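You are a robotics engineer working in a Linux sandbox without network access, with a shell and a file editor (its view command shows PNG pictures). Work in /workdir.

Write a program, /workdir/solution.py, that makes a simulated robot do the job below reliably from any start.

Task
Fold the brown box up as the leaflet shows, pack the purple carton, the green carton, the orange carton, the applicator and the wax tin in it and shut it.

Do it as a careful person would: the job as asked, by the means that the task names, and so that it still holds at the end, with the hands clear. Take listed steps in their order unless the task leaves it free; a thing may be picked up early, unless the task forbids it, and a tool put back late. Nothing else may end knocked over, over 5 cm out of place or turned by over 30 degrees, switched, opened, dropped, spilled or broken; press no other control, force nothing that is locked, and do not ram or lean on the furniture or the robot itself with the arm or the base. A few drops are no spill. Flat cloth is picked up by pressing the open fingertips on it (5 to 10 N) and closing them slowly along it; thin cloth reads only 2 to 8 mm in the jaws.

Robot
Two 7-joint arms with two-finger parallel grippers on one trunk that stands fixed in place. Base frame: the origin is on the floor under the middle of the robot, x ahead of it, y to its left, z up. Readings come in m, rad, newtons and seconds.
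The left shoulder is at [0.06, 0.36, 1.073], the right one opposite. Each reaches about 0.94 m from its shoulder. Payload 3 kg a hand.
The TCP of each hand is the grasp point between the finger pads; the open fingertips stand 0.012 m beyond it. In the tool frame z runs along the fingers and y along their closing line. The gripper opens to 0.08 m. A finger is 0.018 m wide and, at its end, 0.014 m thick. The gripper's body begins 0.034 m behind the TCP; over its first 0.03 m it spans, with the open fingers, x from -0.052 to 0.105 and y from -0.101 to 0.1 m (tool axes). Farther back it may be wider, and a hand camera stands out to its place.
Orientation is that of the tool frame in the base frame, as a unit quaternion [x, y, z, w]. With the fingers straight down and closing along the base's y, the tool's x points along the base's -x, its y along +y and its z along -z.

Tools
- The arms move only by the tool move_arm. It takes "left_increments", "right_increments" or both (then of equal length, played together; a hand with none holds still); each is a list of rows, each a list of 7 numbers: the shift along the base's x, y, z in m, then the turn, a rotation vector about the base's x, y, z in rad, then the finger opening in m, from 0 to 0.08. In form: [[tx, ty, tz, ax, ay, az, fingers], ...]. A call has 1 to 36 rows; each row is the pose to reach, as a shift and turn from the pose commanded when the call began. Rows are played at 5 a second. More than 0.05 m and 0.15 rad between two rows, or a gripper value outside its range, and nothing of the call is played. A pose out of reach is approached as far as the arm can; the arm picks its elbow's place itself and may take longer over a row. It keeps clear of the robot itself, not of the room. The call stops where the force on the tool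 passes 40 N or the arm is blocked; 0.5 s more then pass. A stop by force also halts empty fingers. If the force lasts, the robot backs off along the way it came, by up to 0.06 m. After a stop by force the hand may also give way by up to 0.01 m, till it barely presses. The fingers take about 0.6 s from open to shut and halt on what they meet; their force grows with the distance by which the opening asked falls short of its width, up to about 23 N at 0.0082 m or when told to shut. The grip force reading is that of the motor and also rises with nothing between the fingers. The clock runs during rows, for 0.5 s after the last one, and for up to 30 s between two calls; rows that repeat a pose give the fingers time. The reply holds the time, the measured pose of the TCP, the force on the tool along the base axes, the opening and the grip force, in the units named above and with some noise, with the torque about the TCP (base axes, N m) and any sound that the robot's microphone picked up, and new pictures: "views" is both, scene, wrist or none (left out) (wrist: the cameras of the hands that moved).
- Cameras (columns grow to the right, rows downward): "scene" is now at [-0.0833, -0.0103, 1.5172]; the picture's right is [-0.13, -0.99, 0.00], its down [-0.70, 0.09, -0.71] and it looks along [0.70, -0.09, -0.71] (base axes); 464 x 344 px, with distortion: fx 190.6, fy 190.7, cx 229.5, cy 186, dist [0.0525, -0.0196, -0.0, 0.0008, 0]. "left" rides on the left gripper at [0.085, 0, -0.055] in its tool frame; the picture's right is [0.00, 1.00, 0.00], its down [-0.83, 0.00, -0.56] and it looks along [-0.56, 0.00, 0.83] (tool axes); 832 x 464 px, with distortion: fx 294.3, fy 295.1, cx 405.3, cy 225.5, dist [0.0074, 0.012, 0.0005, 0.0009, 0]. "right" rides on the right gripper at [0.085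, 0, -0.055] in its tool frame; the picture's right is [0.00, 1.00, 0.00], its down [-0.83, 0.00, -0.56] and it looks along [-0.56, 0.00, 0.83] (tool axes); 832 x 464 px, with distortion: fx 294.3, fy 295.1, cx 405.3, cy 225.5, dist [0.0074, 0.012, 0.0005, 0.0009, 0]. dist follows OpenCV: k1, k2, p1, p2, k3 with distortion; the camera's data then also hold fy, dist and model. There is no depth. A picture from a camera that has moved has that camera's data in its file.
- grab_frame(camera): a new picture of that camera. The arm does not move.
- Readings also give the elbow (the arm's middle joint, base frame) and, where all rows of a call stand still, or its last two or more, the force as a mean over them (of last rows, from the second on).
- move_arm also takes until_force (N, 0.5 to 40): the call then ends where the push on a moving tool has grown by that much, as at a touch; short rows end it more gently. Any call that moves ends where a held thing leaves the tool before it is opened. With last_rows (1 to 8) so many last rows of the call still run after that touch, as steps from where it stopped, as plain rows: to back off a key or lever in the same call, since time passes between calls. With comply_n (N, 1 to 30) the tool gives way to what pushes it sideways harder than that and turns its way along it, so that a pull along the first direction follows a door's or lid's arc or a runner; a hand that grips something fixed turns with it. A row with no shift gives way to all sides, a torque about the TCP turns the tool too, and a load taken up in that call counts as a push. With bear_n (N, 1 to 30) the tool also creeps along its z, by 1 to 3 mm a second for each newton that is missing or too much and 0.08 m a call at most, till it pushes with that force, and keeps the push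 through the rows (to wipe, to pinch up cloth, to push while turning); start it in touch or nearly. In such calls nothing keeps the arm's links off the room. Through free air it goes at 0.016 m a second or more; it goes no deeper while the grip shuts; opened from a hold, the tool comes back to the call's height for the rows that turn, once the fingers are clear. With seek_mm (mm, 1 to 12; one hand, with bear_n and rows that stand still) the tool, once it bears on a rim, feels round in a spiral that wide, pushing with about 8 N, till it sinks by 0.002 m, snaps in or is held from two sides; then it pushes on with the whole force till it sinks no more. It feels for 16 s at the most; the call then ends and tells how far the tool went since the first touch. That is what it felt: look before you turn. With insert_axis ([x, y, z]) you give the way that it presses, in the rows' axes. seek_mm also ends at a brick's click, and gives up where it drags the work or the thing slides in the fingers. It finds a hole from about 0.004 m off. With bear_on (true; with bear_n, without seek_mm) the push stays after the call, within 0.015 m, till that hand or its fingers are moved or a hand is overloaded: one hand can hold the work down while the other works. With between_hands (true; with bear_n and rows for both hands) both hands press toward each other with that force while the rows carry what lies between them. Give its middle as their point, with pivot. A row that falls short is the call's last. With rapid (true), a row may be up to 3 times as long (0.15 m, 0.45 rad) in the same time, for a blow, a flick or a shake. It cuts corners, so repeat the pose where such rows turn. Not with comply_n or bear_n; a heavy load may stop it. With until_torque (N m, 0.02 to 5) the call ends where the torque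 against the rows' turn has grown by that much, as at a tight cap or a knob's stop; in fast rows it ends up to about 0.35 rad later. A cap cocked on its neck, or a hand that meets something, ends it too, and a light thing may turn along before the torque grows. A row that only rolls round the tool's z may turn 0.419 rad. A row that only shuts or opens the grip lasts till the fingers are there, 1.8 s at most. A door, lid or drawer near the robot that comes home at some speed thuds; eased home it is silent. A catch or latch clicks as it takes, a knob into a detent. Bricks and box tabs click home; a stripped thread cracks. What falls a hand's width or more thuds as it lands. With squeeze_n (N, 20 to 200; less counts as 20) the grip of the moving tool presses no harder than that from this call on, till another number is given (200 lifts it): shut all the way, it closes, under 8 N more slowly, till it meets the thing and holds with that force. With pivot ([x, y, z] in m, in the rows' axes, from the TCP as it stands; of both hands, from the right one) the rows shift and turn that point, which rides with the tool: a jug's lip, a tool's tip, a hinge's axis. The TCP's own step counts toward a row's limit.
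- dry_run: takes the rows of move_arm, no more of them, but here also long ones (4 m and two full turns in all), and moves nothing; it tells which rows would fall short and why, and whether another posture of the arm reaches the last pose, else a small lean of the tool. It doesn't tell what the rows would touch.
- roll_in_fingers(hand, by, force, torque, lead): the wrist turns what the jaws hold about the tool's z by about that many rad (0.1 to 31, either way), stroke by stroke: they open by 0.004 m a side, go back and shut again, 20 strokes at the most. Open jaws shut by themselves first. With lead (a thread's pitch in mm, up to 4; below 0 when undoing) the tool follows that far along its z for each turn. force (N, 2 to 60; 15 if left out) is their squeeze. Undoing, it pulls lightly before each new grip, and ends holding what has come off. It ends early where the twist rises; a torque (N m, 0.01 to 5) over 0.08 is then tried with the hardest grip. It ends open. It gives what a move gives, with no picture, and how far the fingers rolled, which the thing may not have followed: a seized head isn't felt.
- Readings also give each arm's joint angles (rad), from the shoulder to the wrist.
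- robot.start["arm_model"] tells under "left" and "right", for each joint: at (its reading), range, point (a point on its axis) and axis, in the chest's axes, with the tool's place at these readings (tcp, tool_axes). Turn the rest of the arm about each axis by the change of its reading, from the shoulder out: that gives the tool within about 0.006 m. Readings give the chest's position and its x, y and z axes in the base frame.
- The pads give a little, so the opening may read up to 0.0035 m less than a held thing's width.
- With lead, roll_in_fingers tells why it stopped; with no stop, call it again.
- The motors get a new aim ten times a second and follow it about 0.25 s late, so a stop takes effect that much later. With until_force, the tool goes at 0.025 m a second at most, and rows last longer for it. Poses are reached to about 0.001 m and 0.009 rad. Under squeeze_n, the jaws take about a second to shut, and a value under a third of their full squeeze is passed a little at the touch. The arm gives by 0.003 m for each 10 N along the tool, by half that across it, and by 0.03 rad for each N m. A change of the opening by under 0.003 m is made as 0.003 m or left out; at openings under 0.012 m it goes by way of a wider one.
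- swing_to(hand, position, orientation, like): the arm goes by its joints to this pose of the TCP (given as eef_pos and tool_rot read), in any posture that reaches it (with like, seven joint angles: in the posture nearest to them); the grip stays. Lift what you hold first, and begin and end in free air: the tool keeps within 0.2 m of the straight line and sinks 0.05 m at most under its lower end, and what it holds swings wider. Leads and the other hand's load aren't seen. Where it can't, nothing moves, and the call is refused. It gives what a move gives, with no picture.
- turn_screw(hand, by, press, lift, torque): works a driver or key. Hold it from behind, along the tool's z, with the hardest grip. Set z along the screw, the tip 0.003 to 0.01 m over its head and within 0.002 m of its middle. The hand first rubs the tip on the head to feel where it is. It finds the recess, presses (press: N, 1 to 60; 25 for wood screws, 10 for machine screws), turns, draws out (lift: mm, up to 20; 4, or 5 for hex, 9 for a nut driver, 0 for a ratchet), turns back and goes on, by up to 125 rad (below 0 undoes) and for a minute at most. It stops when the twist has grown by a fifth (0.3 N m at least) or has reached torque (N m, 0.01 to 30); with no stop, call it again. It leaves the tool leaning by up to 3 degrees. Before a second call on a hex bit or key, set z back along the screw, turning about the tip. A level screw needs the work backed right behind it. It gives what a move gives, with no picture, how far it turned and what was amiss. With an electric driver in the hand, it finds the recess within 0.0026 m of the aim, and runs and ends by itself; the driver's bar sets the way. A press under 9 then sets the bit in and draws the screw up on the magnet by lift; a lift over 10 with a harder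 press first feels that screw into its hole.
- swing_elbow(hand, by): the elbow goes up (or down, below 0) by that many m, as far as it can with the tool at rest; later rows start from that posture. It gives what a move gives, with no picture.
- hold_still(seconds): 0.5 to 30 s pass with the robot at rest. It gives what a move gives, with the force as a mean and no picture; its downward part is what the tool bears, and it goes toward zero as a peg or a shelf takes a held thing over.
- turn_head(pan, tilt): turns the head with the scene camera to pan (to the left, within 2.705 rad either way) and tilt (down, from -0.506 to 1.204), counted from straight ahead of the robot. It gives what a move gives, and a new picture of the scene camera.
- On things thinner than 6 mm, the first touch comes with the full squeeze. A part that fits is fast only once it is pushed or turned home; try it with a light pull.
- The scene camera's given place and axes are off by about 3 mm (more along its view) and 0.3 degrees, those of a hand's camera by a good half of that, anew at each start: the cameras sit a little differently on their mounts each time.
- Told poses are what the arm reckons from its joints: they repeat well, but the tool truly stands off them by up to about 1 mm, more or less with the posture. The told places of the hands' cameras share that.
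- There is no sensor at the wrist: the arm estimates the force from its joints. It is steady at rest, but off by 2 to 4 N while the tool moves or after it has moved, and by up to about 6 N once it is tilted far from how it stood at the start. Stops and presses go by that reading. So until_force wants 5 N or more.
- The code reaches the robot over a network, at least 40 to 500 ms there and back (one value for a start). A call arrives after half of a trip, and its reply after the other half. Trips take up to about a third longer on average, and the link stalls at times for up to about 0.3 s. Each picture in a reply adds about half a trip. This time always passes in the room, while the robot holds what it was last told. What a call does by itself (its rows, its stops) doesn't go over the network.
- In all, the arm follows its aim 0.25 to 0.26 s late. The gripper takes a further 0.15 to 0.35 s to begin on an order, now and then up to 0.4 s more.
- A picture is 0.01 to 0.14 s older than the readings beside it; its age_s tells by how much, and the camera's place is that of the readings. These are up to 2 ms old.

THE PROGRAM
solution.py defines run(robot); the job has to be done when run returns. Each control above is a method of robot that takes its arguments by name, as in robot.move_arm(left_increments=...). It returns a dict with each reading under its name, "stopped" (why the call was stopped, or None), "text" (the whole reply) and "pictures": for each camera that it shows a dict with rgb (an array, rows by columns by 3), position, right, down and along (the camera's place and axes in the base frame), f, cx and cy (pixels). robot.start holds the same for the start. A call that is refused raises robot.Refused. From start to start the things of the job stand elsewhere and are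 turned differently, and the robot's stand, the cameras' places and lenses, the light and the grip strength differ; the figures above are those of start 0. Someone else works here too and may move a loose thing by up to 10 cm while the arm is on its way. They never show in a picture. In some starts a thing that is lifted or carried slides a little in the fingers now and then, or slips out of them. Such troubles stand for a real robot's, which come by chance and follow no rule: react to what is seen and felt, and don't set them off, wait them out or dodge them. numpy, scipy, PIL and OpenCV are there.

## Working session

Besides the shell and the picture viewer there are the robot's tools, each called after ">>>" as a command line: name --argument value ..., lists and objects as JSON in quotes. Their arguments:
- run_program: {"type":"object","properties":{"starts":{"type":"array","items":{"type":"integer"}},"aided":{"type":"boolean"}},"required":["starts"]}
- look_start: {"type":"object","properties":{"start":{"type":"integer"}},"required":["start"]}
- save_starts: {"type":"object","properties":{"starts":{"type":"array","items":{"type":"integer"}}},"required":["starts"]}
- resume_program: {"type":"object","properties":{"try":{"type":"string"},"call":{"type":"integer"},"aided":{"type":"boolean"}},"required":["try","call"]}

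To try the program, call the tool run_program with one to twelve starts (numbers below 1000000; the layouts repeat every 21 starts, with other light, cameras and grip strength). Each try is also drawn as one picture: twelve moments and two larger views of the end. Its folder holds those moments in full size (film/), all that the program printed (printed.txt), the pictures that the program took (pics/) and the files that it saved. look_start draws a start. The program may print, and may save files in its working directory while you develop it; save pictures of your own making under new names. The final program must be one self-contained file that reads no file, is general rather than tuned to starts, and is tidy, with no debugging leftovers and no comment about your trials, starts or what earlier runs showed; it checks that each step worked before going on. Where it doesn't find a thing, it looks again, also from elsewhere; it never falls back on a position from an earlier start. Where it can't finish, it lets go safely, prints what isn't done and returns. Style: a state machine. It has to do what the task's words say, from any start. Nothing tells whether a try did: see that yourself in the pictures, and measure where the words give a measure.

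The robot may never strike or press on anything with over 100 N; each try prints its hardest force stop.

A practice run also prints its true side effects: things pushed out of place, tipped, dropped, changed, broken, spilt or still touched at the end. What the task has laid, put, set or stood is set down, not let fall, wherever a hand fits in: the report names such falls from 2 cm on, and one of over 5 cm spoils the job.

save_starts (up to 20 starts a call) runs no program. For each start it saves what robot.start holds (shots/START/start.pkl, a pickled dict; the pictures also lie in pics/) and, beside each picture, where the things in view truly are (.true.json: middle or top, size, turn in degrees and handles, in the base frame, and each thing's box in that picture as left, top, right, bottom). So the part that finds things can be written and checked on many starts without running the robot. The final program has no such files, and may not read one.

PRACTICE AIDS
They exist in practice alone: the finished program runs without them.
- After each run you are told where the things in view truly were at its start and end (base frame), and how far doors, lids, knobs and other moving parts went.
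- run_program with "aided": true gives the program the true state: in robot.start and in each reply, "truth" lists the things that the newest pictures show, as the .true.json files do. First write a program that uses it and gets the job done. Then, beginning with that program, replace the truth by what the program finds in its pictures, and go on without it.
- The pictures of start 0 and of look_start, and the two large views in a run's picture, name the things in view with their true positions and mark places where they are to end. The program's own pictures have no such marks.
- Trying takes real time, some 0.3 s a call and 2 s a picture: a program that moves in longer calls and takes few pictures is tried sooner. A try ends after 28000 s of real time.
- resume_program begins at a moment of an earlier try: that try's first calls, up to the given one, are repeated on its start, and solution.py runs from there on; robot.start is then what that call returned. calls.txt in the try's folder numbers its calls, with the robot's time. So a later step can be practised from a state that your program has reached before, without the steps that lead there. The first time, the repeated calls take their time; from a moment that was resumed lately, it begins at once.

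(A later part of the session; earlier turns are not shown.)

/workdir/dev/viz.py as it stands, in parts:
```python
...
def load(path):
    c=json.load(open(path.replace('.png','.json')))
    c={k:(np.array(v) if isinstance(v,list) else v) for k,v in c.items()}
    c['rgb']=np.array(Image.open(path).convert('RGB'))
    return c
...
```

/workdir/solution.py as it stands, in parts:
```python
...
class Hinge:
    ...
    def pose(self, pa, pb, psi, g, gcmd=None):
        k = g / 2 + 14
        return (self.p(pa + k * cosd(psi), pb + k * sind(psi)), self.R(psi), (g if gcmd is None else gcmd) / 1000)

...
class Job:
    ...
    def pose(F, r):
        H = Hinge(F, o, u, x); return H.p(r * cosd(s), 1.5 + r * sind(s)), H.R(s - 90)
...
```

```bash
cd /workdir; cat dev/fold3.py; echo ------; diff <(cat dev/base1.py dev/fold3.py) solution.py
```

```text
def foot(H, d, psi, g, z=3):
    """pose with the inner finger standing d inside the crease"""
    k = g / 2 + 9
    return H.p(-d + k * cosd(psi), z + (k if psi > 0 else g / 2) * sind(psi)), H.R(psi)
def rows_from(ref, poses):
    t0, R0 = ref; p0 = t0 - R0.apply([0, 0, TIP])
    return [[*(t - R.apply([0, 0, TIP]) - p0), *(R * R0.inv()).as_rotvec(), g / 1000] for t, R, g in poses]
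def dbg(J, h, H, tag, part):
    A = J.A; rep = A.last; T = truth(rep)
    p, R = A.meas(h); psi = math.degrees(math.asin(R.apply([0, 0, 1]) @ H.u)); f = A.force(h)
    mv = round(1000 * (np.array(T['brown box']['centre']) - J.B.o) @ H.u) if 'brown box' in T else None
    g = 1000 * rep[h + '_opening']; t = H.inv(A.tip(h)); k = g / 2 + 9
    print(' ', tag, [ANG.get(p) for p in part.split()], 'mv', mv, 'A %.0f %.1f' % (t[0] - k * cosd(psi), t[1] - k * sind(psi)), 'psi %.0f F %.0f %.0f g %.1f gf %.0f' % (psi, f @ H.u, f[2], g, rep[h + '_gripper_force']))
def edge_en(L, d, th, psi):
    a = d + L * cosd(th) + 1.5 * sind(th); b = L * sind(th) - 1.5 * cosd(th) - 1.5
    return a * cosd(psi) + b * sind(psi), -a * sind(psi) + b * cosd(psi)
def jaw(L, d, th, psi):
    if th < 90 + psi: return edge_en(L, d, th, psi)[0] - 9
    return (d * sind(th) + 1.5 + 1.5 * cosd(th)) / sind(th - psi) - 9
def max_roll(g):
    w = 103 - g / 2 - 9
    return math.degrees(math.acos(4 / math.hypot(46, w)) - math.atan2(w, 46))
def leave(J, H, h='right'):
    A = J.A; A.sync(h)
    up = min(0.011, 0.003 + 0.0004 * max(A.force(h)[2], 0))
    A.rel(h, [[0, 0, z, 0, 0, 0, A.open[h]] for z in (up / 2, up)])
    t, R = A.aim(h); e = R.apply([0, 1, 0]); e *= np.sign(e @ H.u); g0 = A.last[h + '_opening']
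    way = [(t + e * (g - g0) / 2, R, g) for g in np.linspace(g0, 0.08, 2 + int((0.08 - g0) / 0.01))[1:]]
    t = way[-1][0] - R.apply([0, 0, 0.03])
    A.play({h: way + [(t, R), (t + UP * 0.06, H.R(0))]}, views='wrist'); A.sync(h)
def squeeze(J, H, h, g, psi):
    """closes on the edge in steps till the jaws carry a load"""
    A = J.A; e = H.u * cosd(psi) + UP * sind(psi); ga = g
    for i in range(3):
        ga -= 4.5 if i == 0 else 3.1
        A.rel(h, [[*(-e * 0.0007), 0, 0, 0, ga / 1000]] * 3)
        if A.last[h + '_gripper_force'] > 5.5 or A.last['stopped']: break
    return ga
def lift1(J, H, L, part, h='right', n=20):
    A = J.A; g = L + 17; d = g + 9 - L; psi = -math.degrees(3.4 / (g + 9))
    A.travel(h, *foot(H, d - 4, psi, g, 10), g / 1000)
    A.go(h, *foot(H, d - 4, psi, g, 0), step=0.001, until_force=5)
    dbg(J, h, H, 'touch', part)
    A.shift(h, -H.u * 0.0055 + UP * 0.0006, step=0.002)
    ax = np.cross(H.u, H.w)
    p, R = A.meas(h); e = R.apply([0, 1, 0]); e *= np.sign(e @ H.u)
    A.rel(h, [[0, 0, 0, *(ax * D(t)), g / 1000] for t in (0.5, 1, 1.5, 1.7, 1.7, 1.7, 1.7)], bear_n=n, pivot=[float(v) for v in R.apply([0, 0, TIP]) + e * (g / 2 + 9) / 1000])
    if not A.last['stopped']:
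        ga = squeeze(J, H, h, g, 0); g = A.last[h + '_opening'] * 1000
        dbg(J, h, H, f'sq {ga:.0f}', part)
        if not A.last['stopped']:
            A.rel(h, rows_from(foot(H, 0, 0, g), [(*foot(H, 0, p, g - min(3, p / 8)), ga) for p in np.arange(1.25, 32, 2.5)]))
    leave(J, H, h)
def lift2(J, H, L, s, top, part, h='right', n=16, free=False):
    A = J.A
    for psi0 in np.arange(0.5, 26):
        d = 89 / cosd(psi0) - (L * cosd(s) + 1.5 * sind(s)) - (L * sind(s) - 3) * math.tan(D(psi0))
        n0 = edge_en(L, d, s, psi0)[1]
        if n0 < 19: break
    t, R = foot(H, d - 4, psi0, 80, 4.5)
    back = -R.apply([0, 0, 1])
    A.play({h: A.over(h, t + back * 0.035, R) + [(t + back * 0.006, R, 0.08)]})
    A.play({h: [(t, R), foot(H, d + 1.5, psi0, 80, 4.5), foot(H, d + 1.5, psi0, 80, 3.5)]}, step=0.002)
    A.rel(h, [[0, 0, 0, 0, 0, 0, 0.08]] * 7, bear_n=n)
    ga = 76.9 if s < 22 else 80
    rows = [(psi0, 79, ga)] * (2 if s < 22 else 0); th = s; psi = psi0; g = 80
    while psi + 2.5 < max_roll(g) - 0.5 and th < top:
        psi += 2.5
        while edge_en(L, d, th, psi)[1] < n0 * (1 - 0.25 * (psi - psi0) / 30) and th < 90 + psi: th += 0.25
        g = jaw(L, d, th, psi)
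        if g - (2 if s < 15 else 0) <= ga - 3.05: ga = g - (2 if s < 15 else 0)
        rows.append((psi, g - 1, ga))
    if th - psi > 36:
        while th < top and g > 17:
            g -= 3.05; psi = min(psi, max_roll(g - 2))
            while jaw(L, d, th, psi) > g and th < top: th += 0.25
            rows.append((psi, g - 1, g - 1))
    ref = foot(H, 0, psi0, 80)
    while rows and not A.last['stopped']:
        poses = [(*foot(H, 0, p, ge), ga) for p, ge, ga in rows[:36]]; rows = rows[36:]
        A.rel(h, rows_from(ref, poses), views='none' if rows else 'wrist'); ref = poses[-1][:2]
    dbg(J, h, H, f'l2 d={d:.0f} n={n0:.0f} plan {th:.0f}', part)
    leave(J, H, h)
HINGES = {'RS': ((101.5, 0, 0), (1, 0, 0), (0, 1, 0), 53), 'LS': ((-101.5, 0, 0), (-1, 0, 0), (0, 1, 0), 53),
          'RW': ((97, 240, 0), (1, 0, 0), (0, 1, 0), 45), 'LW': ((-97, 240, 0), (-1, 0, 0), (0, 1, 0), 45),
          'FL': ((0, 317, 0), (0, 1, 0), (1, 0, 0), 45), 'IW': ((0, -147.5, 0), (0, -1, 0), (1, 0, 0), 55.5)}
def angle(part):
    return ANG['IW'] + ANG['WT'] if part == 'IW' else ANG[part]
def raise_panel(J, part, want, top=142, free=False, h='right'):
    for i in range(6):
        o, u, x, L = HINGES[part]; H = Hinge(J.B, o, u, x); s = angle(part)
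        if s >= want: return True
        if s < 4.5 and not free: lift1(J, H, L, part, h)
        else: lift2(J, H, L, max(s, 0), top, part, h, free=free)
        J.seen('rel', part + (' WT' if part == 'IW' else ''))
    return False
def drag(J, G, at=(0, 20), h='right'):
    A, B = J.A, J.B
    J.press(h, B.p(*at, 3), R_axes(-UP, x=B.v(0, 1, 0)), 0.08, 16, keep=False)
    t = G.p(*at, 0); t[2] = A.tip(h)[2]; d = t - A.tip(h); L = np.linalg.norm(d)
    d *= (L + 0.004) / L; turn = G.yaw - B.yaw; turn = (turn + math.pi) % (2 * math.pi) - math.pi
    n = int(max(L / 0.004, abs(turn) / 0.025)) + 1
    while n > 0:
        m = min(n, 36); A.rel(h, [[*(d * i / n), 0, 0, turn * i / n, 0.08] for i in range(1, m + 1)])
        d *= 1 - m / n; turn *= 1 - m / n; n -= m
    A.rel(h, [[0, 0, z, 0, 0, 0, 0.08] for z in (0.005, 0.012, 0.05, 0.09, 0.12)], views='wrist'); J.seen('drag')
def carry(J, G, wall='RS', h='right'):
    """slides the box by one of its raised walls"""
    A, B = J.A, J.B; s = angle(wall); o, u, x, L = HINGES[wall]
    def pose(F, r):
        H = Hinge(F, o, u, x); return H.p(r * cosd(s), 1.5 + r * sind(s)), H.R(s - 90)
    A.play({h: A.over(h, *pose(B, 75)) + [(*pose(B, 70), 0.03), pose(B, 33)]}, step=0.015)
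    A.shift(h, [0, 0, 0], 0.0)
    A.go(h, *pose(G, 33), step=0.012)
    A.shift(h, [0, 0, 0], 0.03)
    t, R = pose(G, 80)
    A.play({h: [(t, R), (t + UP * 0.05, R, 0.08)]}, step=0.02, views='wrist'); J.seen('carry')
------
316a317,340
> def trial(J, part, sq, n, rate, top=8.5, dpsi=0, g=None, h='right'):
>     o, u, x, L = HINGES[part]; H = Hinge(J.B, o, u, x)
>     A = J.A; g = g or L + 17; d = g + 9 - L; psi = -math.degrees(3.8 / (g + 9))
>     A.travel(h, *foot(H, d - 4, psi, g, 10), g / 1000, z=0.8)
>     A.go(h, *foot(H, d - 4, psi, g, 0), step=0.001, until_force=5)
>     z0 = H.inv(A.tip(h))[1]; p0 = math.degrees(math.asin(A.meas(h)[1].apply([0, 0, 1]) @ H.u))
>     table = z0 + (g / 2 + 9) * sind(p0)
>     A.shift(h, -H.u * 0.0055 + UP * 0.0005, step=0.002)
>     ref = foot(H, 0, psi, g); m = 7
>     A.rel(h, rows_from(ref, [(*foot(H, 0, psi + (1.0 + dpsi + n * 0.07) * min(1, i / m), g, 3 - (1.2 + 0.45 * n) * min(1, i / m)), g) for i in range(1, m + 2)]))
>     def state(tag):
>         rep = A.last; T = truth(rep); R = A.meas(h)[1]; p = math.degrees(math.asin(R.apply([0, 0, 1]) @ H.u)); t = H.inv(A.tip(h)); gg = rep[h + '_opening'] * 1000; f = A.force(h)
>         zb = t[1] + gg / 2 * sind(p) - table; th = ANG[part]
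>         return f'{tag} th {th:.1f} psi {p:.1f} zB {zb:.1f} ov {1.5 + L * sind(th) + 1.5 * cosd(th) - zb:.1f} F {f @ H.u:.0f},{f[2]:.0f} g {gg:.1f} gf {rep[h + "_gripper_force"]:.0f}'
>     ga = g - sq
>     A.rel(h, [[*(-H.u * 0.0005), 0, 0, 0, ga / 1000]] * 3); s1 = state('|'); g1 = A.last[h + '_opening'] * 1000
>     A.rel(h, rows_from(foot(H, 0, 0, g1), [(*foot(H, 0, p, g1), ga) for p in list(np.arange(rate / 2, top, rate)) + [top]]), views='wrist')
>     print(part, sq, n, rate, s1[10:], state('|'))
>     A.rel(h, [[0, 0, z, 0, 0, 0, ga / 1000] for z in (0.005, 0.01)] + [[*(H.u * 0.004 + UP * z), 0, 0, 0, 0.08] for z in (0.013, 0.03, 0.06)], views='wrist'); J.seen()
> def run(robot):
>     J = Job(robot); A = J.A
>     for a, b in (('RS', 'LW'), ('FL', 'RW')):
>         for sq, n, rate in ((3.1, 20, 2.5), (4.6, 20, 2.5), (3.1, 14, 2.5), (3.1, 20, 1.0)):
>             trial(J, a, sq, n, rate); trial(J, b, sq, n, rate)
```

View /workdir/start0/pics/000_scene.png

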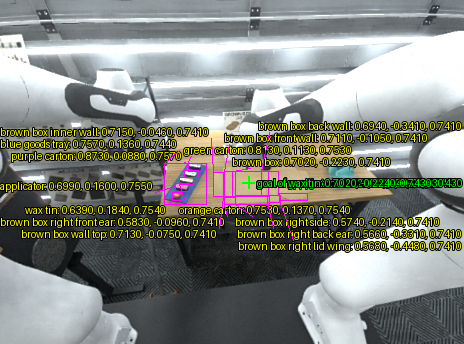

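View /workdir/start0/pics/000_right.png

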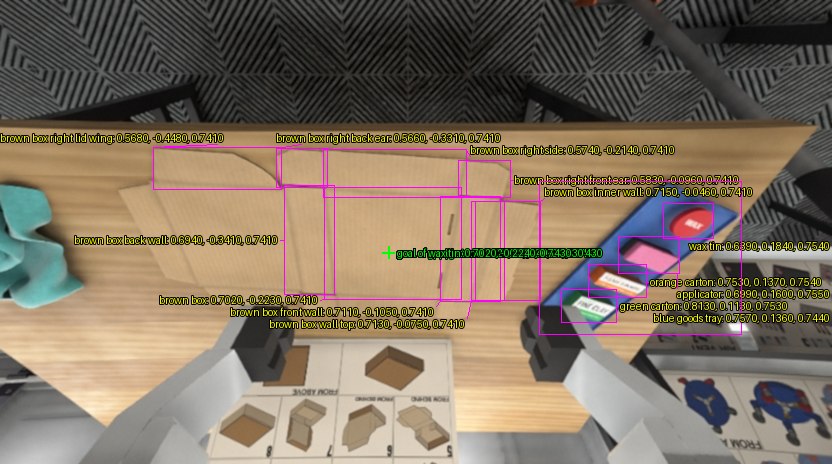

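```bash
cd /workdir; cat dev/fold2.py | head -90; cat dev/viz.py dev/m.py; ls runs | tail -8; ls runs/024*; python3 -c "
import json
d=json.load(open('shots/0/pics/000_scene.true.json')) if False else None
"; ls shots/0 shots/0/pics
```

```text
def foot(H, d, psi, g, z=3):
    k = g / 2 + 9
    return H.p(-d + k * cosd(psi), z + k * sind(psi)), H.R(psi)
def rows_from(ref, poses):
    t0, R0 = ref; p0 = t0 - R0.apply([0, 0, TIP])
    return [[*(t - R.apply([0, 0, TIP]) - p0), *(R * R0.inv()).as_rotvec(), g / 1000] for t, R, g in poses]
def dbg(J, h, H, tag, part):
    A = J.A; rep = A.last; T = truth(rep)
    p, R = A.meas(h); psi = math.degrees(math.asin(R.apply([0, 0, 1]) @ H.u)); f = A.force(h)
    mv = round(1000 * (np.array(T['brown box']['centre']) - J.B.o) @ H.u) if 'brown box' in T else None
    g = 1000 * rep[h + '_opening']; t = H.inv(A.tip(h)); k = g / 2 + 9
    print(' ', tag, T.get('brown box ' + {v: k for k, v in SHORT.items()}[part], {}).get('now'), 'mv', mv, 'A %.1f %.1f' % (t[0] - k * cosd(psi), t[1] - k * sind(psi)), 'psi %.1f F %.0f %.0f g %.1f gf %.0f' % (psi, f @ H.u, f[2], g, rep[h + '_gripper_force']))
def seat(J, H, L, part, h='right', n=22, g=66):
    A = J.A; a = g - 4 - L; psi = -math.degrees(4.9 / g)
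    A.travel(h, *H.pose(-a - 14, 10, psi, g))
    A.play({h: [H.pose(-a - 14, 2, psi, g)]}, step=0.001, until_force=5)
    A.shift(h, -H.u * 0.0055 + UP * 0.0005, step=0.002)
    ax = np.cross(H.u, H.w)
    p, R = A.meas(h); e = R.apply([0, 1, 0]); e *= np.sign(e @ H.u)
    A.rel(h, [[0, 0, 0, *(ax * D(t * psi / -3.5)), g / 1000] for t in (1, 2, 2.5, 2.5, 2.5, 2.5, 2.5)], bear_n=n, pivot=[float(v) for v in R.apply([0, 0, TIP]) + e * (g / 2 + 9) / 1000])
    dbg(J, h, H, 'seat', part)
def lift1(J, H, L, part, h='right', g=66, sq=5, rate=2.5, n=22):
    seat(J, H, L, part, h, n, g)
    s1 = [(0, g - 1, g - sq)] * 3 + [(p, g - 1 - min(3, p / 8), g - sq) for p in np.arange(rate / 2, 32, rate)]
    keys(J, H, part, [s1], h, 0, g)
    leave(J, H, h)
def keys(J, H, part, segs, h='right', psi0=0, g0=80):
    """segs: lists of (psi, g expected, g asked)"""
    A = J.A; ref = foot(H, 0, psi0, g0)
    for i, s in enumerate(segs):
        poses = [(*foot(H, r[3] if len(r) > 3 else 0, r[0], r[1], 3 - (r[4] if len(r) > 4 else 0)), r[2]) for r in s]
        A.rel(h, rows_from(ref, poses), views='wrist'); ref = poses[-1][:2]
        dbg(J, h, H, i, part)
        if A.last['stopped']: break
def leave(J, H, h='right'):
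    A = J.A; A.sync(h)
    t, R = A.aim(h); e = R.apply([0, 1, 0]); e *= np.sign(e @ H.u); g0 = A.last[h + '_opening']
    A.rel(h, [[0, 0, z, 0, 0, 0, A.open[h]] for z in (0.005, 0.011)])
    t, R = A.aim(h)
    way = [(t + e * (g - g0) / 2, R, g) for g in np.linspace(g0, 0.08, 6)[1:]]
    A.play({h: way + [(way[-1][0] + UP * 0.03 + H.u * 0.01, R), (way[-1][0] + UP * 0.08, H.R(0))]}, views='wrist'); A.sync(h); J.seen('  rel')
def edge_en(L, d, th, psi):
    a = d + L * cosd(th) + 1.5 * sind(th); b = L * sind(th) - 1.5 * cosd(th) - 1.5
    return a * cosd(psi) + b * sind(psi), -a * sind(psi) + b * cosd(psi)
def jaw(L, d, th, psi):
    if th < 90 + psi: return edge_en(L, d, th, psi)[0] - 9
    return (d * sind(th) + 1.5 + 1.5 * cosd(th)) / sind(th - psi) - 9
def max_roll(g):
    w = 103 - g / 2 - 9
    return math.degrees(math.acos(4 / math.hypot(46, w)) - math.atan2(w, 46))
def lift2(J, H, L, s, top, part, h='right', n=24, split=1):
    A = J.A
    for psi0 in range(0, 26):
        d = 89 / cosd(psi0) - (L * cosd(s) + 1.5 * sind(s)) - (L * sind(s) - 3) * math.tan(D(psi0))
        n0 = edge_en(L, d, s, psi0)[1]
        if n0 < 22: break
    t, R = foot(H, d - 4, psi0, 80, 5)
    back = -R.apply([0, 0, 1])
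    A.play({h: A.over(h, t + back * 0.035, R) + [(t + back * 0.006, R, 0.08)]})
    A.play({h: [(t, R), foot(H, d + 2, psi0, 80, 5), foot(H, d + 2, psi0, 80, 3.5)]}, step=0.002)
    A.rel(h, [[0, 0, 0, 0, 0, 0, 0.08]] * 7, bear_n=n)
    dbg(J, h, H, f'seat d={d:.0f} n={n0:.0f}', part)
    rows = [(psi0, 79, 75)] * 3; ga = 75; th = s; psi = psi0; g = 80
    while psi + 2.5 < max_roll(g) - 1 and th < top:
        psi += 2.5
        while edge_en(L, d, th, psi)[1] < n0 and th < 90 + psi: th += 0.25
        g = jaw(L, d, th, psi)
        if g - 4 <= ga - 3: ga = g - 4
        rows.append((psi, g - 1, ga))
    print('   rolled to', th, psi, round(g)); k = len(rows)
    if th - psi > 32:
        while th < top:
            g -= 3.05; psi = min(psi, max_roll(g - 2))
            while jaw(L, d, th, psi) > g and th < top: th += 0.25
            rows.append((psi, g - 1, g - 4))
            if g < 14: break
    segs = [rows] if split == 1 or k == len(rows) else [rows[:k]] + [[rows[i] for i in ix] for ix in np.array_split(np.arange(k, len(rows)), split - 1)]
    keys(J, H, part, segs, h, psi0, 80)
    leave(J, H, h)
import json, numpy as np, cv2
from PIL import Image
def load(path):
    c=json.load(open(path.replace('.png','.json')))
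    c={k:(np.array(v) if isinstance(v,list) else v) for k,v in c.items()}
    c['rgb']=np.array(Image.open(path).convert('RGB'))
    return c
def project(c,P):
    P=np.asarray(P,float)-c['position']
    z=P@c['along']; x=(P@c['right'])/z; y=(P@c['down'])/z
    k1,k2,p1,p2,k3=c.get('dist',np.zeros(5))
    r2=x*x+y*y; s=1+k1*r2+k2*r2*r2+k3*r2**3
    xd=x*s+2*p1*x*y+p2*(r2+2*x*x); yd=y*s+p1*(r2+2*y*y)+2*p2*x*y
    return np.stack([c['f']*xd+c['cx'],c.get('fy',c['f'])*yd+c['cy']],-1)
def ortho(c,o,ex,ey,xr,yr,res):
    xs=np.arange(xr[0],xr[1],res); ys=np.arange(yr[0],yr[1],res)
    X,Y=np.meshgrid(xs,ys)
    P=np.array(o)+X[...,None]*np.array(ex)+Y[...,None]*np.array(ey)
    uv=project(c,P).astype(np.float32)
    return cv2.remap(c['rgb'],uv[...,0],uv[...,1],cv2.INTER_CUBIC)
#!/usr/bin/env python3
"""montage: m.py run idx_cam ... (rot 180 for wrist)"""
import sys, glob
from PIL import Image, ImageDraw
run=glob.glob(f'/workdir/runs/{sys.argv[1]}_*')[0]
args=sys.argv[2:]
sc=1.0; cols=2
fs=[]
for a in args:
    if a.startswith('s='): sc=float(a[2:])
    elif a.startswith('c='): cols=int(a[2:])
    else: fs+=sorted(glob.glob(f'{run}/pics/{a}*.png'))
W,H=int(832*sc),int(464*sc)
M=Image.new('RGB',(W*min(cols,len(fs)),H*((len(fs)+cols-1)//cols)))
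for i,f in enumerate(fs):
    m=Image.open(f).convert('RGB')
    if 'scene' in f:
        w,h=m.size; m=m.crop((w*0.2,h*0.25,w*0.85,h*0.25+w*0.65*464/832))
    else: m=m.rotate(180)
    m=m.resize((W,H),Image.LANCZOS); ImageDraw.Draw(m).text((4,4),f.split('/')[-1],fill=(255,0,0))
    M.paste(m,((i%cols)*W,(i//cols)*H))
M.save('/workdir/tmp/a.png')
021_start0
022_start0
023_start0
024_start0
025_start0
026_start0
027_start0
028_start0
calls.txt
film
film.png
pics
printed.txt
solution.py
shots/0:
pics
start.pkl

shots/0/pics:
000_left.json
000_left.png
000_left.true.json
000_right.json
000_right.png
000_right.true.json
000_scene.json
000_scene.png
000_scene.true.json
```

```bash
cd /workdir; cat > dev/base2.py <<'EOF'
import math
import numpy as np
from scipy.spatial.transform import Rotation as Rot
np.set_printoptions(precision=4, suppress=True, linewidth=160)
HANDS = ('left', 'right')
TIP = 0.012
UP = np.array([0, 0, 1.0])
TABLE = 0.74
D = math.radians
SHOULDER = {'left': np.array([0.06, 0.36, 1.073]), 'right': np.array([0.06, -0.36, 1.073])}
def sind(a): return math.sin(D(a))
def cosd(a): return math.cos(D(a))
def atand(y, x): return math.degrees(math.atan2(y, x))
def wrap(a): return (a + math.pi) % (2 * math.pi) - math.pi
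def unit(v):
    v = np.asarray(v, float); return v / np.linalg.norm(v)
def R_axes(z, x=None, y=None):
    z = unit(z)
    if x is not None:
        y = unit(np.cross(z, x)); x = np.cross(y, z)
    else:
        x = unit(np.cross(y, z)); y = np.cross(z, x)
    return Rot.from_matrix(np.column_stack([x, y, z]))
def stretch(h, tip, R):
    z = R.apply([0, 0, 1]); d = tip - 0.219 * z - SHOULDER[h]
    a = d @ z
    return math.hypot(a, np.linalg.norm(d - a * z) - 0.088)
def extra(rep):
    t = rep['text'].split('head pan')[1].split('\n', 1)
    return t[1][:300] if len(t) > 1 else ''
def yaw_of(h, R):
    """hand's turn about the vertical, unwrapped to the wrist's range"""
    x = R.apply([-1, 0, 0]); z = R.apply([0, 0, 1])
    ax = np.cross(z, -UP); s = np.linalg.norm(ax)
    if s > 1e-6: x = Rot.from_rotvec(ax / s * math.atan2(s, -z[2])).apply(x)
    a = math.atan2(x[1], x[0]); mid = -1.45 if h == 'left' else 1.3
    return mid + wrap(a - mid)

class Arms:
    def __init__(self, robot):
        self.r = robot
        self.last = robot.start
        self.pose = {}
        self.open = {h: float(np.clip(robot.start[h + '_opening'], 0, 0.08)) for h in HANDS}
        for h in HANDS: self.sync(h)
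    def meas(self, h):
        return np.array(self.last[h + '_eef_pos']), Rot.from_quat(self.last[h + '_tool_rot'])
    def tip(self, h):
        p, R = self.meas(h); return p + R.apply([0, 0, TIP])
    def aim(self, h):
        p, R = self.pose[h]; return p + R.apply([0, 0, TIP]), R
    def force(self, h): return np.array(self.last[h + '_force'])
    def gap(self, h): return 1000 * self.last[h + '_opening']
    def grip(self, h): return self.last[h + '_gripper_force']
    def sync(self, h): self.pose[h] = self.meas(h)
    def dense(self, h, way, step, turn=0.13):
        t0, R0 = self.aim(h); g = self.open[h]
        out = []
        for w in way:
            t, R = np.array(w[0], float), w[1]
            if len(w) > 2 and w[2] is not None: g = w[2]
            if stretch(h, t, R) > 0.712: print('  far', h, t, round(stretch(h, t, R), 3))
            y0, y1 = yaw_of(h, R0), yaw_of(h, R)
            L0, L1 = R0 * Rot.from_euler('z', y0), R * Rot.from_euler('z', y1)
            rv = (L1 * L0.inv()).as_rotvec()
            n = max(1, int(math.ceil(max(np.linalg.norm(t - t0) / step, (np.linalg.norm(rv) + abs(y1 - y0)) / turn) - 1e-6)))
            for i in range(1, n + 1):
                Ri = Rot.from_rotvec(rv * i / n) * L0 * Rot.from_euler('z', -(y0 + (y1 - y0) * i / n))
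                out.append((t0 + (t - t0) * i / n - Ri.apply([0, 0, TIP]), Ri, g))
            t0, R0 = t, R
        return out
    def play(self, ways, step=0.04, views='none', **kw):
        P = {h: self.dense(h, w, step) for h, w in ways.items()}
        n = max(len(d) for d in P.values())
        for h in P: P[h] += [P[h][-1]] * (n - len(P[h]))
        k = 0
        while k < n:
            m = k + 1
            while m < min(n, k + 36) and all((P[h][m][1] * self.pose[h][1].inv()).magnitude() < 2.8 for h in P): m += 1
            args = {}
            for h, d in P.items():
                p0, R0 = self.pose[h]
                args[h + '_increments'] = [[float(v) for v in (*(p - p0), *(R * R0.inv()).as_rotvec(), g)] for p, R, g in d[k:m]]
            rep = self.last = self.r.move_arm(**args, views=views if m == n else 'none', **kw)
            ok = not rep['stopped']
            for h, d in P.items():
                p, R, g = d[m - 1]
                self.pose[h] = (p, R); self.open[h] = g
                if rep['stopped'] or 'bear_n' in kw: self.sync(h)
                else:
                    pm, Rm = self.meas(h)
                    e = np.linalg.norm(p - pm); a = (R * Rm.inv()).magnitude()
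                    if e > 0.005 + 0.0007 * np.linalg.norm(self.force(h)) or a > 0.08:
                        print('  short', h, round(e, 4), round(a, 3), extra(rep)); self.sync(h); ok = False
            if not ok:
                if rep['stopped'] and 'as much as was asked' not in rep['stopped']: print('  STOP', rep['stopped'][:70])
                return False
            k = m
        return True
    def go(self, h, tip, R, g=None, **kw):
        return self.play({h: [(tip, R, g)]}, **kw)
    def shift(self, h, d, g=None, **kw):
        t, R = self.aim(h)
        return self.go(h, t + np.array(d), R, g, **kw)
    def rel(self, h, rows, views='none', **kw):
        self.last = self.r.move_arm(**{h + '_increments': [[float(v) for v in r] for r in rows]}, views=views, **kw); self.sync(h); self.open[h] = rows[-1][6]
        if self.last['stopped'] and 'as was asked' not in self.last['stopped']: print('  STOP', self.last['stopped'][:70])
        return not self.last['stopped']
    def over(self, h, tip, R, z=0.88):
        """waypoints up, across and down"""
        t, R0 = self.aim(h); z = max(z, tip[2])
        way = [([t[0], t[1], z], R0)] if t[2] < z - 0.005 else []
        return way + [([tip[0], tip[1], max(z, tip[2])], R), (tip, R)]
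    def travel(self, h, tip, R, g=None, z=0.88, **kw):
        self.sync(h)
        way = self.over(h, tip, R, z)
        way[-2] = (*way[-2], g)
        return self.play({h: way}, **kw)

class Frame:
    def __init__(self, c, yaw):
        self.o = np.array([c[0], c[1], TABLE]); self.R = Rot.from_euler('z', yaw); self.yaw = yaw
    def p(self, x, y, z): return self.o + self.R.apply([x / 1000, y / 1000, z / 1000])
    def v(self, x, y, z): return self.R.apply([x, y, z])
    def inv(self, p): return (self.R.inv().apply(np.array(p) - self.o) * 1000).round(1)
class Hinge:
    def __init__(self, B, o, u, xdir):
        self.o = B.p(*o); self.u = B.v(*u); self.xdir = B.v(*xdir)
    def p(self, a, b): return self.o + (self.u * a + UP * b) / 1000
    def R(self, psi): return R_axes(sind(psi) * self.u - cosd(psi) * UP, x=self.xdir)
    def inv(self, p): return np.array([(p - self.o) @ self.u, (p - self.o) @ UP]) * 1000

SHORT = {'right side': 'RS', 'left side': 'LS', 'right front ear': 'RFE', 'right back ear': 'RBE', 'left front ear': 'LFE', 'left back ear': 'LBE', 'front wall': 'FW', 'wall top': 'WT', 'inner wall': 'IW', 'back wall': 'BW', 'lid': 'LID', 'lid flap': 'FL', 'right lid wing': 'RW', 'left lid wing': 'LW'}
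ANG = {}
THINGS = {}
def truth(rep, tag=None, only=None):
    T = {t['name']: t for t in rep.get('truth', [])}
    THINGS.update(T)
    now = {SHORT[n[10:]]: t['now'] for n, t in sorted(T.items()) if n[10:] in SHORT}
    ANG.update(now)
    b = T.get('brown box')
    if tag is not None:
        print(tag, ' '.join(f'{k}={v:.0f}' for k, v in now.items() if (abs(v) > 1.5 if only is None else k in only.split())), (b['centre'], b['yaw'], b['tilt']) if b else None)
    return T
def frame_of(T):
    b = T['brown box']
    return Frame(b['centre'], math.radians(b['yaw']))

class Job:
    def __init__(self, robot):
        self.r = robot; self.A = Arms(robot)
        T = truth(robot.start)
        self.B = frame_of(T) if 'brown box' in T else None
    def see(self, tag=None, only=None, cam='scene'):
        rep = self.r.grab_frame(camera=cam)
        T = truth(rep, tag, only)
        if 'brown box' in T: self.B = frame_of(T)
        return T
    def seen(self, tag=None, only=None):
        T = truth(self.A.last, tag, only)
        if 'brown box' in T: self.B = frame_of(T)
        return T
EOF
cat > dev/fold4.py <<'EOF'

HINGES = {'RS': ((101.5, 0, 0), (1, 0, 0), (0, 1, 0), 53), 'LS': ((-101.5, 0, 0), (-1, 0, 0), (0, 1, 0), 53),
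          'RW': ((97, 255, 0), (1, 0, 0), (0, 1, 0), 45), 'LW': ((-97, 255, 0), (-1, 0, 0), (0, 1, 0), 45),
          'FL': ((0, 317, 0), (0, 1, 0), (1, 0, 0), 45), 'IW': ((0, -150.5, 0), (0, -1, 0), (1, 0, 0), 52.5)}
def angle(part):
    return ANG['IW'] + ANG['WT'] if part == 'IW' else ANG[part]
def foot(H, d, psi, g, z=3):
    """pose with the inner finger standing d inside the crease"""
    k = g / 2 + 9
    return H.p(-d + k * cosd(psi), z + k * sind(psi)), H.R(psi)
def rows_from(ref, poses):
    t0, R0 = ref; p0 = t0 - R0.apply([0, 0, TIP])
    return [[*(t - R.apply([0, 0, TIP]) - p0), *(R * R0.inv()).as_rotvec(), g / 1000] for t, R, g in poses]
def edge_en(L, d, th, psi):
    a = d + L * cosd(th) + 1.5 * sind(th); b = L * sind(th) - 1.5 * cosd(th) - 1.5
    return a * cosd(psi) + b * sind(psi), -a * sind(psi) + b * cosd(psi)
def jaw(L, d, th, psi):
    if th < 90 + psi: return edge_en(L, d, th, psi)[0] - 9
    return (d * sind(th) + 1.5 + 1.5 * cosd(th)) / sind(th - psi) - 9
def max_roll(g):
    w = 103 - g / 2 - 9
    return math.degrees(math.acos(4 / math.hypot(46, w)) - math.atan2(w, 46))
def roll_of(A, h, H):
    return math.degrees(math.asin(A.meas(h)[1].apply([0, 0, 1]) @ H.u))
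def state(J, h, H, table=0):
    A = J.A; p = roll_of(A, h, H); t = H.inv(A.tip(h)); g = A.gap(h); f = A.force(h)
    return f'psi {p:.1f} a {t[0] - (g / 2 + 9) * cosd(p):.1f} zB {t[1] + g / 2 * sind(p) - table:.1f} F {f @ H.u:.0f},{f[2]:.0f} g {g:.1f} gf {A.grip(h):.0f}'
def seat(J, H, L, h, n, dz=0.0, push=1.0):
    """inner finger pressing the sheet, outer finger on the table against the panel's edge"""
    A = J.A; g = L + 17; d = g + 9 - L; psi = -math.degrees(3.9 / (g + 9))
    A.travel(h, *foot(H, d - 5, psi, g, 10), g / 1000, z=J.zt)
    A.go(h, *foot(H, d - 5, psi, g, 0), step=0.001, until_force=5)
    table = H.inv(A.tip(h))[1] + (g / 2 + 9) * sind(roll_of(A, h, H))
    A.shift(h, -H.u * 0.007 + UP * 0.0006, step=0.002)
    ahead = H.u[0]
    m = 7
    poses = []
    for i in range(1, m + 2):
        s = min(1, i / m)
        poses.append((*foot(H, s * push, psi + s * (0.6 + n * 0.07 - 0.5 * ahead), g, 3 - (1.2 + 0.45 * n) * s), g))
    rows = rows_from(foot(H, 0, psi, g), poses)
    for i, r in enumerate(rows): r[0] -= 0.0001 * n * min(1, (i + 1) / m)
    if not A.rel(h, rows): return None
    for i in range(3):
        p = roll_of(A, h, H); zb = H.inv(A.tip(h))[1] + g / 2 * sind(p) - table - dz
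        if J.verbose: print('    seat', state(J, h, H, table))
        lack = n - A.force(h)[2]
        if abs(zb) < 0.2 and abs(lack) < 4: break
        turn = -math.degrees(zb / (g + 9))
        if not A.rel(h, rows_from(foot(H, 0, p, g), [(*foot(H, 0, p + turn * s, g, 3 - 0.4 * lack * s), g) for s in (0.33, 0.67, 1)])): return None
    return table
def squeeze(J, H, h, psi, first=4.6, want=5.5):
    """closes on the edge in steps till the jaws carry a load"""
    A = J.A; e = H.u * cosd(psi) + UP * sind(psi); ga = A.open[h] * 1000
    for i in range(3):
        ga -= first if i == 0 else 3.1
        if not A.rel(h, [[*(-e * 0.0005), 0, 0, 0, ga / 1000]] * 3): return None
        if A.grip(h) > want: break
    return ga
EOF
cat > dev/exp.py <<'EOF'

def trial(J, part, sq, n, dz, push, top=8.5, h='right'):
    o, u, x, L = HINGES[part]; H = Hinge(J.B, o, u, x); A = J.A
    table = seat(J, H, L, h, n, dz, push)
    if table is not None:
        ga = squeeze(J, H, h, 0, sq)
        if ga is not None:
            s1 = state(J, h, H, table); g1 = A.gap(h)
            A.rel(h, rows_from(foot(H, 0, 0, g1), [(*foot(H, 0, p, g1), ga) for p in list(np.arange(1.25, top, 2.5)) + [top]]), views='wrist')
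            truth(A.last)
            print(part, sq, n, dz, push, '|', s1[9:], f'| th {angle(part):.1f}', state(J, h, H, table).split('F')[1])
    g = A.open[h]
    A.rel(h, [[0, 0, z, 0, 0, 0, g] for z in (0.005, 0.01)] + [[*(H.u * 0.004 + UP * z), 0, 0, 0, 0.08] for z in (0.013, 0.03, 0.06)], views='wrist'); J.seen()
def run(robot):
    J = Job(robot); A = J.A; J.zt = 0.8; J.verbose = False
    G = J.B
    for a, b in (('RS', 'LW'), ('FL', 'IW')):
        for sq, n, dz, push in ((4.6, 20, 0, 1), (4.6, 20, -0.2, 1), (4.6, 16, 0, 1), (3.6, 20, 0, 2), (4.6, 20, 0.2, 0)):
            trial(J, a, sq, n, dz, push); trial(J, b, sq, n, dz, push)
EOF
cat > dev/b.sh <<'EOF'
#!/bin/bash
cd /workdir; cat dev/base2.py dev/fold4.py dev/steps.py dev/exp.py > solution.py 2>/dev/null; python3 -c "import ast;ast.parse(open('solution.py').read())"
EOF
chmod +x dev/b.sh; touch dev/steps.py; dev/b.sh
```

```text
(no output)
```

>>> run_program --starts '[0]' --aided true

```text
start 0: the program ran to its end; ended at 361 s after 168 calls; force stops 2, the hardest at 40 N; side effects: none; picture: runs/029_start0/film.png
truly, at the start (base frame, m): brown box middle [0.702, -0.223, 0.741], turned 176.0 degrees; purple carton middle [0.873, 0.088, 0.757], turned 68.0 degrees; brown box inside top [0.702, -0.224, 0.743], turned 176.0 degrees; green carton middle [0.813, 0.113, 0.753], turned 68.0 degrees; orange carton middle [0.753, 0.137, 0.754], turned 68.0 degrees; applicator middle [0.699, 0.16, 0.755], turned 68.0 degrees; wax tin middle [0.639, 0.184, 0.754], turned 68.0 degrees; brown box right side middle [0.574, -0.214, 0.741], turned to 0.0 degrees (shut 90.0, open 0.0); brown box right front ear middle [0.583, -0.096, 0.741], turned to -0.0 degrees (shut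 90.0, open 0.0); brown box right back ear middle [0.566, -0.331, 0.741], turned to 0.0 degrees (shut 90.0, open 0.0); brown box front wall middle [0.711, -0.105, 0.741], turned to -0.0 degrees (shut 90.0, open 0.0); brown box back wall middle [0.694, -0.341, 0.741], turned to -0.0 degrees (shut 90.0, open 0.0); blue goods tray middle [0.757, 0.136, 0.744], turned 68.0 degrees; brown box wall top middle [0.713, -0.075, 0.741], turned to -0.0 degrees (shut 90.0, open 0.0); brown box right lid wing middle [0.568, -0.448, 0.741], turned to 0.0 degrees (shut 90.0, open 0.0); brown box inner wall middle [0.715, -0.046, 0.741], turned to -0.0 degrees (shut 90.0, open 0.0)
truly, at the end (base frame, m): brown box middle [0.702, -0.222, 0.742], turned 173.0 degrees; purple carton middle [0.873, 0.088, 0.757], turned 68.0 degrees; brown box inside top [0.702, -0.224, 0.743], turned 173.0 degrees; green carton middle [0.813, 0.113, 0.753], turned 68.0 degrees; orange carton middle [0.753, 0.137, 0.754], turned 68.0 degrees; applicator middle [0.699, 0.16, 0.755], turned 68.0 degrees; wax tin middle [0.639, 0.184, 0.754], turned 68.0 degrees; brown box inner wall middle [0.725, -0.046, 0.743], turned to 0.5 degrees (shut 90.0, open 0.0); brown box wall top middle [0.721, -0.075, 0.742], turned to 0.3 degrees (shut 90.0, open 0.0); brown box front wall middle [0.717, -0.105, 0.742], turned to 0.7 degrees (shut 90.0, open 0.0); brown box left front ear middle [0.844, -0.122, 0.742], turned to 0.1 degrees (shut 90.0, open 0.0); brown box right front ear middle [0.59, -0.089, 0.742], turned to 0.0 degrees (shut 90.0, open 0.0); blue goods tray middle [0.757, 0.136, 0.744], turned 68.0 degrees; brown box left side middle [0.829, -0.239, 0.742], turned to 0.1 degrees (shut 90.0, open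 0.0); brown box right side middle [0.575, -0.206, 0.742], turned to 0.1 degrees (shut 90.0, open 0.0); brown box back wall middle [0.687, -0.339, 0.742], turned to -0.0 degrees (shut 90.0, open 0.0)
truly, parts that move: brown box right side turns from 90 (shut) to 0 (open) degrees: 0 at the start, 0 to 11.3 on the way, 0.1 at the end; brown box right front ear turns from 90 (shut) to 0 (open) degrees: -0 at the start, -0 to -0 on the way, 0 at the end; brown box right back ear turns from 90 (shut) to 0 (open) degrees: 0 at the start, 0 to 0.2 on the way, 0.1 at the end; brown box front wall turns from 90 (shut) to 0 (open) degrees: -0 at the start, -0.1 to 0.7 on the way, 0.7 at the end; brown box back wall turns from 90 (shut) to 0 (open) degrees: -0 at the start, -0.1 to 0.1 on the way, -0 at the end; brown box wall top turns from 90 (shut) to 0 (open) degrees: -0 at the start, -0 to 6.1 on the way, 0.3 at the end; brown box right lid wing turns from 90 (shut) to 0 (open) degrees: 0 at the start, 0 to 0.2 on the way, 0.2 at the end; brown box inner wall turns from 90 (shut) to 0 (open) degrees: -0 at the start, -0.1 to 5.6 on the way, 0.5 at the end
RS 4.6 20 0 1 | a -28.6 zB 0.4 F 7,20 g 69.7 gf 9 | th 10.3  7,18 g 69.1 gf 8
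LW 4.6 20 0 1 | a -28.2 zB -0.1 F 3,18 g 61.3 gf 9 | th 12.0  3,14 g 60.8 gf 8
  STOP stopped in row 4 (right hand): the force on the tool passed its limit 
RS 4.6 20 -0.2 1 | a -28.2 zB 0.1 F 5,21 g 69.1 gf 10 | th 0.1  1,2 g 77.8 gf 0
  STOP stopped in row 1 (right hand): the force on the tool passed its limit 
RS 4.6 16 0 1 | a -28.7 zB 0.1 F 5,15 g 69.4 gf 10 | th 10.7  4,14 g 68.3 gf 7
LW 4.6 16 0 1 | a -28.3 zB 0.1 F 2,14 g 61.6 gf 9 | th 11.9  4,13 g 61.0 gf 7
RS 3.6 20 0 2 | a -28.5 zB -0.0 F 8,20 g 69.1 gf 7 | th 11.1  7,19 g 68.3 gf 4
LW 3.6 20 0 2 | a -28.6 zB 0.1 F 1,18 g 61.6 gf 6 | th 12.0  3,14 g 61.0 gf 5
RS 4.6 20 0.2 0 | a -27.6 zB 0.3 F 5,20 g 68.9 gf 6 | th 11.3  5,17 g 68.3 gf 5
LW 4.6 20 0.2 0 | a -28.4 zB 0.0 F -1,20 g 61.6 gf 9 | th 12.0  3,15 g 61.0 gf 8
FL 4.6 20 0 1 | a -27.6 zB 0.2 F 2,21 g 61.3 gf 9 | th 11.5  3,17 g 60.5 gf 8
IW 4.6 20 0 1 | a -27.1 zB 0.0 F 1,18 g 68.3 gf 7 | th 10.5  3,17 g 67.8 gf 6
FL 4.6 20 -0.2 1 | a -27.4 zB 0.1 F 2,21 g 60.5 gf 7 | th 10.4  5,18 g 59.9 gf 6
IW 4.6 20 -0.2 1 | a -26.7 zB 0.0 F -1,21 g 68.3 gf 7 | th 11.0  1,16 g 67.8 gf 5
FL 4.6 16 0 1 | a -27.2 zB 0.2 F 0,13 g 60.8 gf 7 | th 11.3  3,11 g 60.2 gf 5
IW 4.6 16 0 1 | a -26.9 zB 0.1 F 2,14 g 68.9 gf 11 | th 11.7  2,12 g 68.3 gf 8
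FL 3.6 20 0 2 | a -29.0 zB 0.1 F 3,21 g 61.6 gf 6 | th 11.4  4,17 g 61.0 gf 5
IW 3.6 20 0 2 | a -28.3 zB 0.1 F 4,17 g 69.4 gf 9 | th 11.5  5,15 g 68.9 gf 7
FL 4.6 20 0.2 0 | a -28.0 zB 0.3 F -0,20 g 61.3 gf 9 | th 12.0  2,16 g 60.8 gf 8
IW 4.6 20 0.2 0 | a -26.6 zB 0.2 F 2,18 g 68.6 gf 9 | th 11.2  4,16 g 67.8 gf 7
```

```bash
cd /workdir
cat >> dev/fold4.py <<'EOF'
def leave(J, H, h):
    A = J.A; A.sync(h)
    up = min(0.011, 0.003 + 0.0004 * max(A.force(h)[2], 0))
    A.rel(h, [[0, 0, z, 0, 0, 0, A.open[h]] for z in (up / 2, up)])
    t, R = A.aim(h); e = R.apply([0, 1, 0]); e *= np.sign(e @ H.u); g0 = A.gap(h) / 1000
    way = [(t + e * (g - g0) / 2, R, g) for g in np.linspace(g0, 0.08, 2 + int((0.08 - g0) / 0.01))[1:]]
    t = way[-1][0] - R.apply([0, 0, 0.03])
    A.play({h: way + [(t, R), (t + UP * 0.05, H.R(0))]}, views='wrist'); A.sync(h)
def lift1(J, H, L, part, h='right'):
    A = J.A
    if seat(J, H, L, h, 18, 0.1) is not None:
        ga = squeeze(J, H, h, 0)
        if ga is not None:
            g = A.gap(h)
            A.rel(h, rows_from(foot(H, 0, 0, g), [(*foot(H, 0, p, g - min(3, p / 8)), ga) for p in np.arange(1.25, 32, 2.5)]), views='wrist')
            truth(A.last); print(f'  l1 {part} th {angle(part):.0f}', state(J, h, H))
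    leave(J, H, h)
def stand(J, H, d, psi, h, n):
    """inner finger of the open hand pressing the sheet d inside the crease"""
    A = J.A
    t, R = foot(H, d - 4, psi, 80, 4.8)
    back = -R.apply([0, 0, 1])
    A.sync(h)
    A.play({h: A.over(h, t + back * 0.035, R, J.zt) + [(t + back * 0.006, R, 0.08)]})
    A.sync(h)
    A.play({h: [(t, R), foot(H, d + 1.5, psi, 80, 4.8)]}, step=0.002)
    z = H.inv(A.tip(h))[1] - 49 * sind(roll_of(A, h, H))
    m = 8; poses = []
    for i in range(1, m + 2):
        s = min(1, i / m)
        poses.append((*foot(H, s, psi + s * (n * 0.07 - 0.5 * H.u[0]), 80, z - (z - 3 + 0.45 * n) * s), 80))
    rows = rows_from(foot(H, 0, psi, 80, z), poses)
    for i, r in enumerate(rows): r[0] -= 0.0001 * n * min(1, (i + 1) / m)
    if not A.rel(h, rows): return False
    for i in range(2):
        lack = n - A.force(h)[2]
        if J.verbose: print('    stand', state(J, h, H))
        if abs(lack) < 3: break
        if not A.rel(h, [[0, 0, -0.0004 * lack * s, 0, 0, 0, 0.08] for s in (0.33, 0.67, 1)]): return False
    return True
def plan_pass(L, s, top):
    for psi0 in np.arange(0.5, 26):
        d = 89 / cosd(psi0) - (L * cosd(s) + 1.5 * sind(s)) - (L * sind(s) - 3) * math.tan(D(psi0))
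        n0 = edge_en(L, d, s, psi0)[1]
        if n0 < 23: break
    ga = 75.4 if s < 22 else 76.9
    rows = [(psi0, 79, ga)] * 3; th = s; psi = psi0; g = 80
    while psi + 2.5 < max_roll(g) - 1 and th < top:
        psi += 2.5
        while edge_en(L, d, th, psi)[1] < n0 and th < 90 + psi: th += 0.25
        g = jaw(L, d, th, psi)
        if g - 3 <= ga - 3.05: ga = g - 3
        rows.append((psi, g - 1, ga))
    if n0 > 18:
        while th < min(top, 90 + psi + 14) and g > 17:
            g -= 3.05; psi = min(psi, max_roll(g - 2))
            while jaw(L, d, th, psi) > g and th < top: th += 0.25
            rows.append((psi, g - 1, g - 3))
        r = (g + 9) * sind(psi) / sind(th)
        while th < top:
            th = min(top, th + 5)
            a, b = d + r * cosd(th) + 1.5 * sind(th), r * sind(th) - 1.5 * cosd(th) - 1.5
            psi = atand(b, a); ga = rows[-1][2]; g = math.hypot(a, b) - 9
            rows.append((psi, g, g - 2 if g - 2 <= ga - 3.05 else ga))
    return d, psi0, n0, th, rows
def lift2(J, H, L, s, top, part, h='right', n=20):
    A = J.A
    d, psi0, n0, th, rows = plan_pass(L, s, top)
    if stand(J, H, d, psi0, h, n):
        ref = foot(H, 0, psi0, 80); ok = True
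        while rows and ok:
            poses = [(*foot(H, 0, p, ge), ga) for p, ge, ga in rows[:36]]; rows = rows[36:]
            ok = A.rel(h, rows_from(ref, poses), views='none' if rows else 'wrist'); ref = poses[-1][:2]
        truth(A.last); print(f'  l2 {part} d={d:.0f} n={n0:.0f} plan {th:.0f} th {angle(part):.0f}', state(J, h, H))
    leave(J, H, h)
def raise_panel(J, part, want, top=138, h='right'):
    for i in range(7):
        o, u, x, L = HINGES[part]; H = Hinge(J.B, o, u, x); s = angle(part)
        if s >= want: return True
        if s < 4.5: lift1(J, H, L, part, h)
        else: lift2(J, H, L, s, top, part, h)
        J.seen('rel', part + (' WT FW' if part == 'IW' else ''))
    return False
def carry(J, G, wall='RS', h='right'):
    """slides the box by one of its raised walls"""
    A, B = J.A, J.B; s = angle(wall); o, u, x, L = HINGES[wall]
    def pose(F, r):
        H = Hinge(F, o, u, x); return H.p(r * cosd(s), 1.5 + r * sind(s)), H.R(s - 90)
    A.sync(h)
    A.play({h: A.over(h, *pose(B, 75), J.zt) + [(*pose(B, 70), 0.03), pose(B, 33)]}, step=0.015)
    A.shift(h, [0, 0, 0], 0.0)
    A.go(h, *pose(G, 33), step=0.012)
    A.shift(h, [0, 0, 0], 0.03)
    t, R = pose(G, 80)
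    A.play({h: [(t, R), (t + UP * 0.05, R, 0.08)]}, step=0.02, views='wrist'); J.seen('carry')
EOF
cat > dev/exp.py <<'EOF'

def run(robot):
    J = Job(robot); A = J.A; J.zt = 0.83; J.verbose = False
    raise_panel(J, 'RS', 66)
    carry(J, Frame([0.62, -0.21], math.pi))
    raise_panel(J, 'LS', 66)
EOF
dev/b.sh; python3 - <<'EOF'
import sys; sys.path.insert(0,'/workdir')
import solution as S
for L,s,top in ((53,7,138),(53,29,138),(53,50,138),(45,7,170),(45,38,170),(45,70,170)):
    d,p,n,th,rows=S.plan_pass(L,s,top); print(L,s,round(d),p,round(n),th,len(rows),[tuple(round(v) for v in r) for r in rows[2::3]+rows[-1:]])
EOF
```

```text
53 7 36 0.5 3 61.25 16 [(0, 79, 75), (8, 78, 75), (16, 76, 75), (23, 73, 72), (30, 68, 68), (33, 67, 68)]
53 29 42 0.5 22 138.0 26 [(0, 79, 77), (8, 75, 73), (16, 70, 70), (23, 63, 61), (30, 54, 52), (30, 45, 43), (28, 35, 33), (27, 26, 24), (26, 20, 18)]
53 50 48 10.5 22 138 21 [(10, 79, 77), (18, 72, 72), (26, 62, 60), (30, 50, 48), (29, 41, 39), (28, 32, 30), (26, 26, 24), (26, 26, 24)]
45 7 44 0.5 2 67.0 15 [(0, 79, 75), (8, 78, 75), (16, 75, 75), (23, 70, 68), (30, 64, 64), (30, 64, 64)]
45 38 52 1.5 23 170 23 [(2, 79, 77), (9, 72, 73), (16, 62, 60), (24, 38, 36), (26, 31, 29), (22, 26, 24), (15, 22, 21), (8, 20, 18)]
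45 70 66 11.5 23 170 21 [(12, 79, 77), (19, 53, 51), (26, 50, 48), (29, 42, 40), (26, 35, 33), (18, 28, 28), (10, 25, 24), (10, 25, 24)]
```

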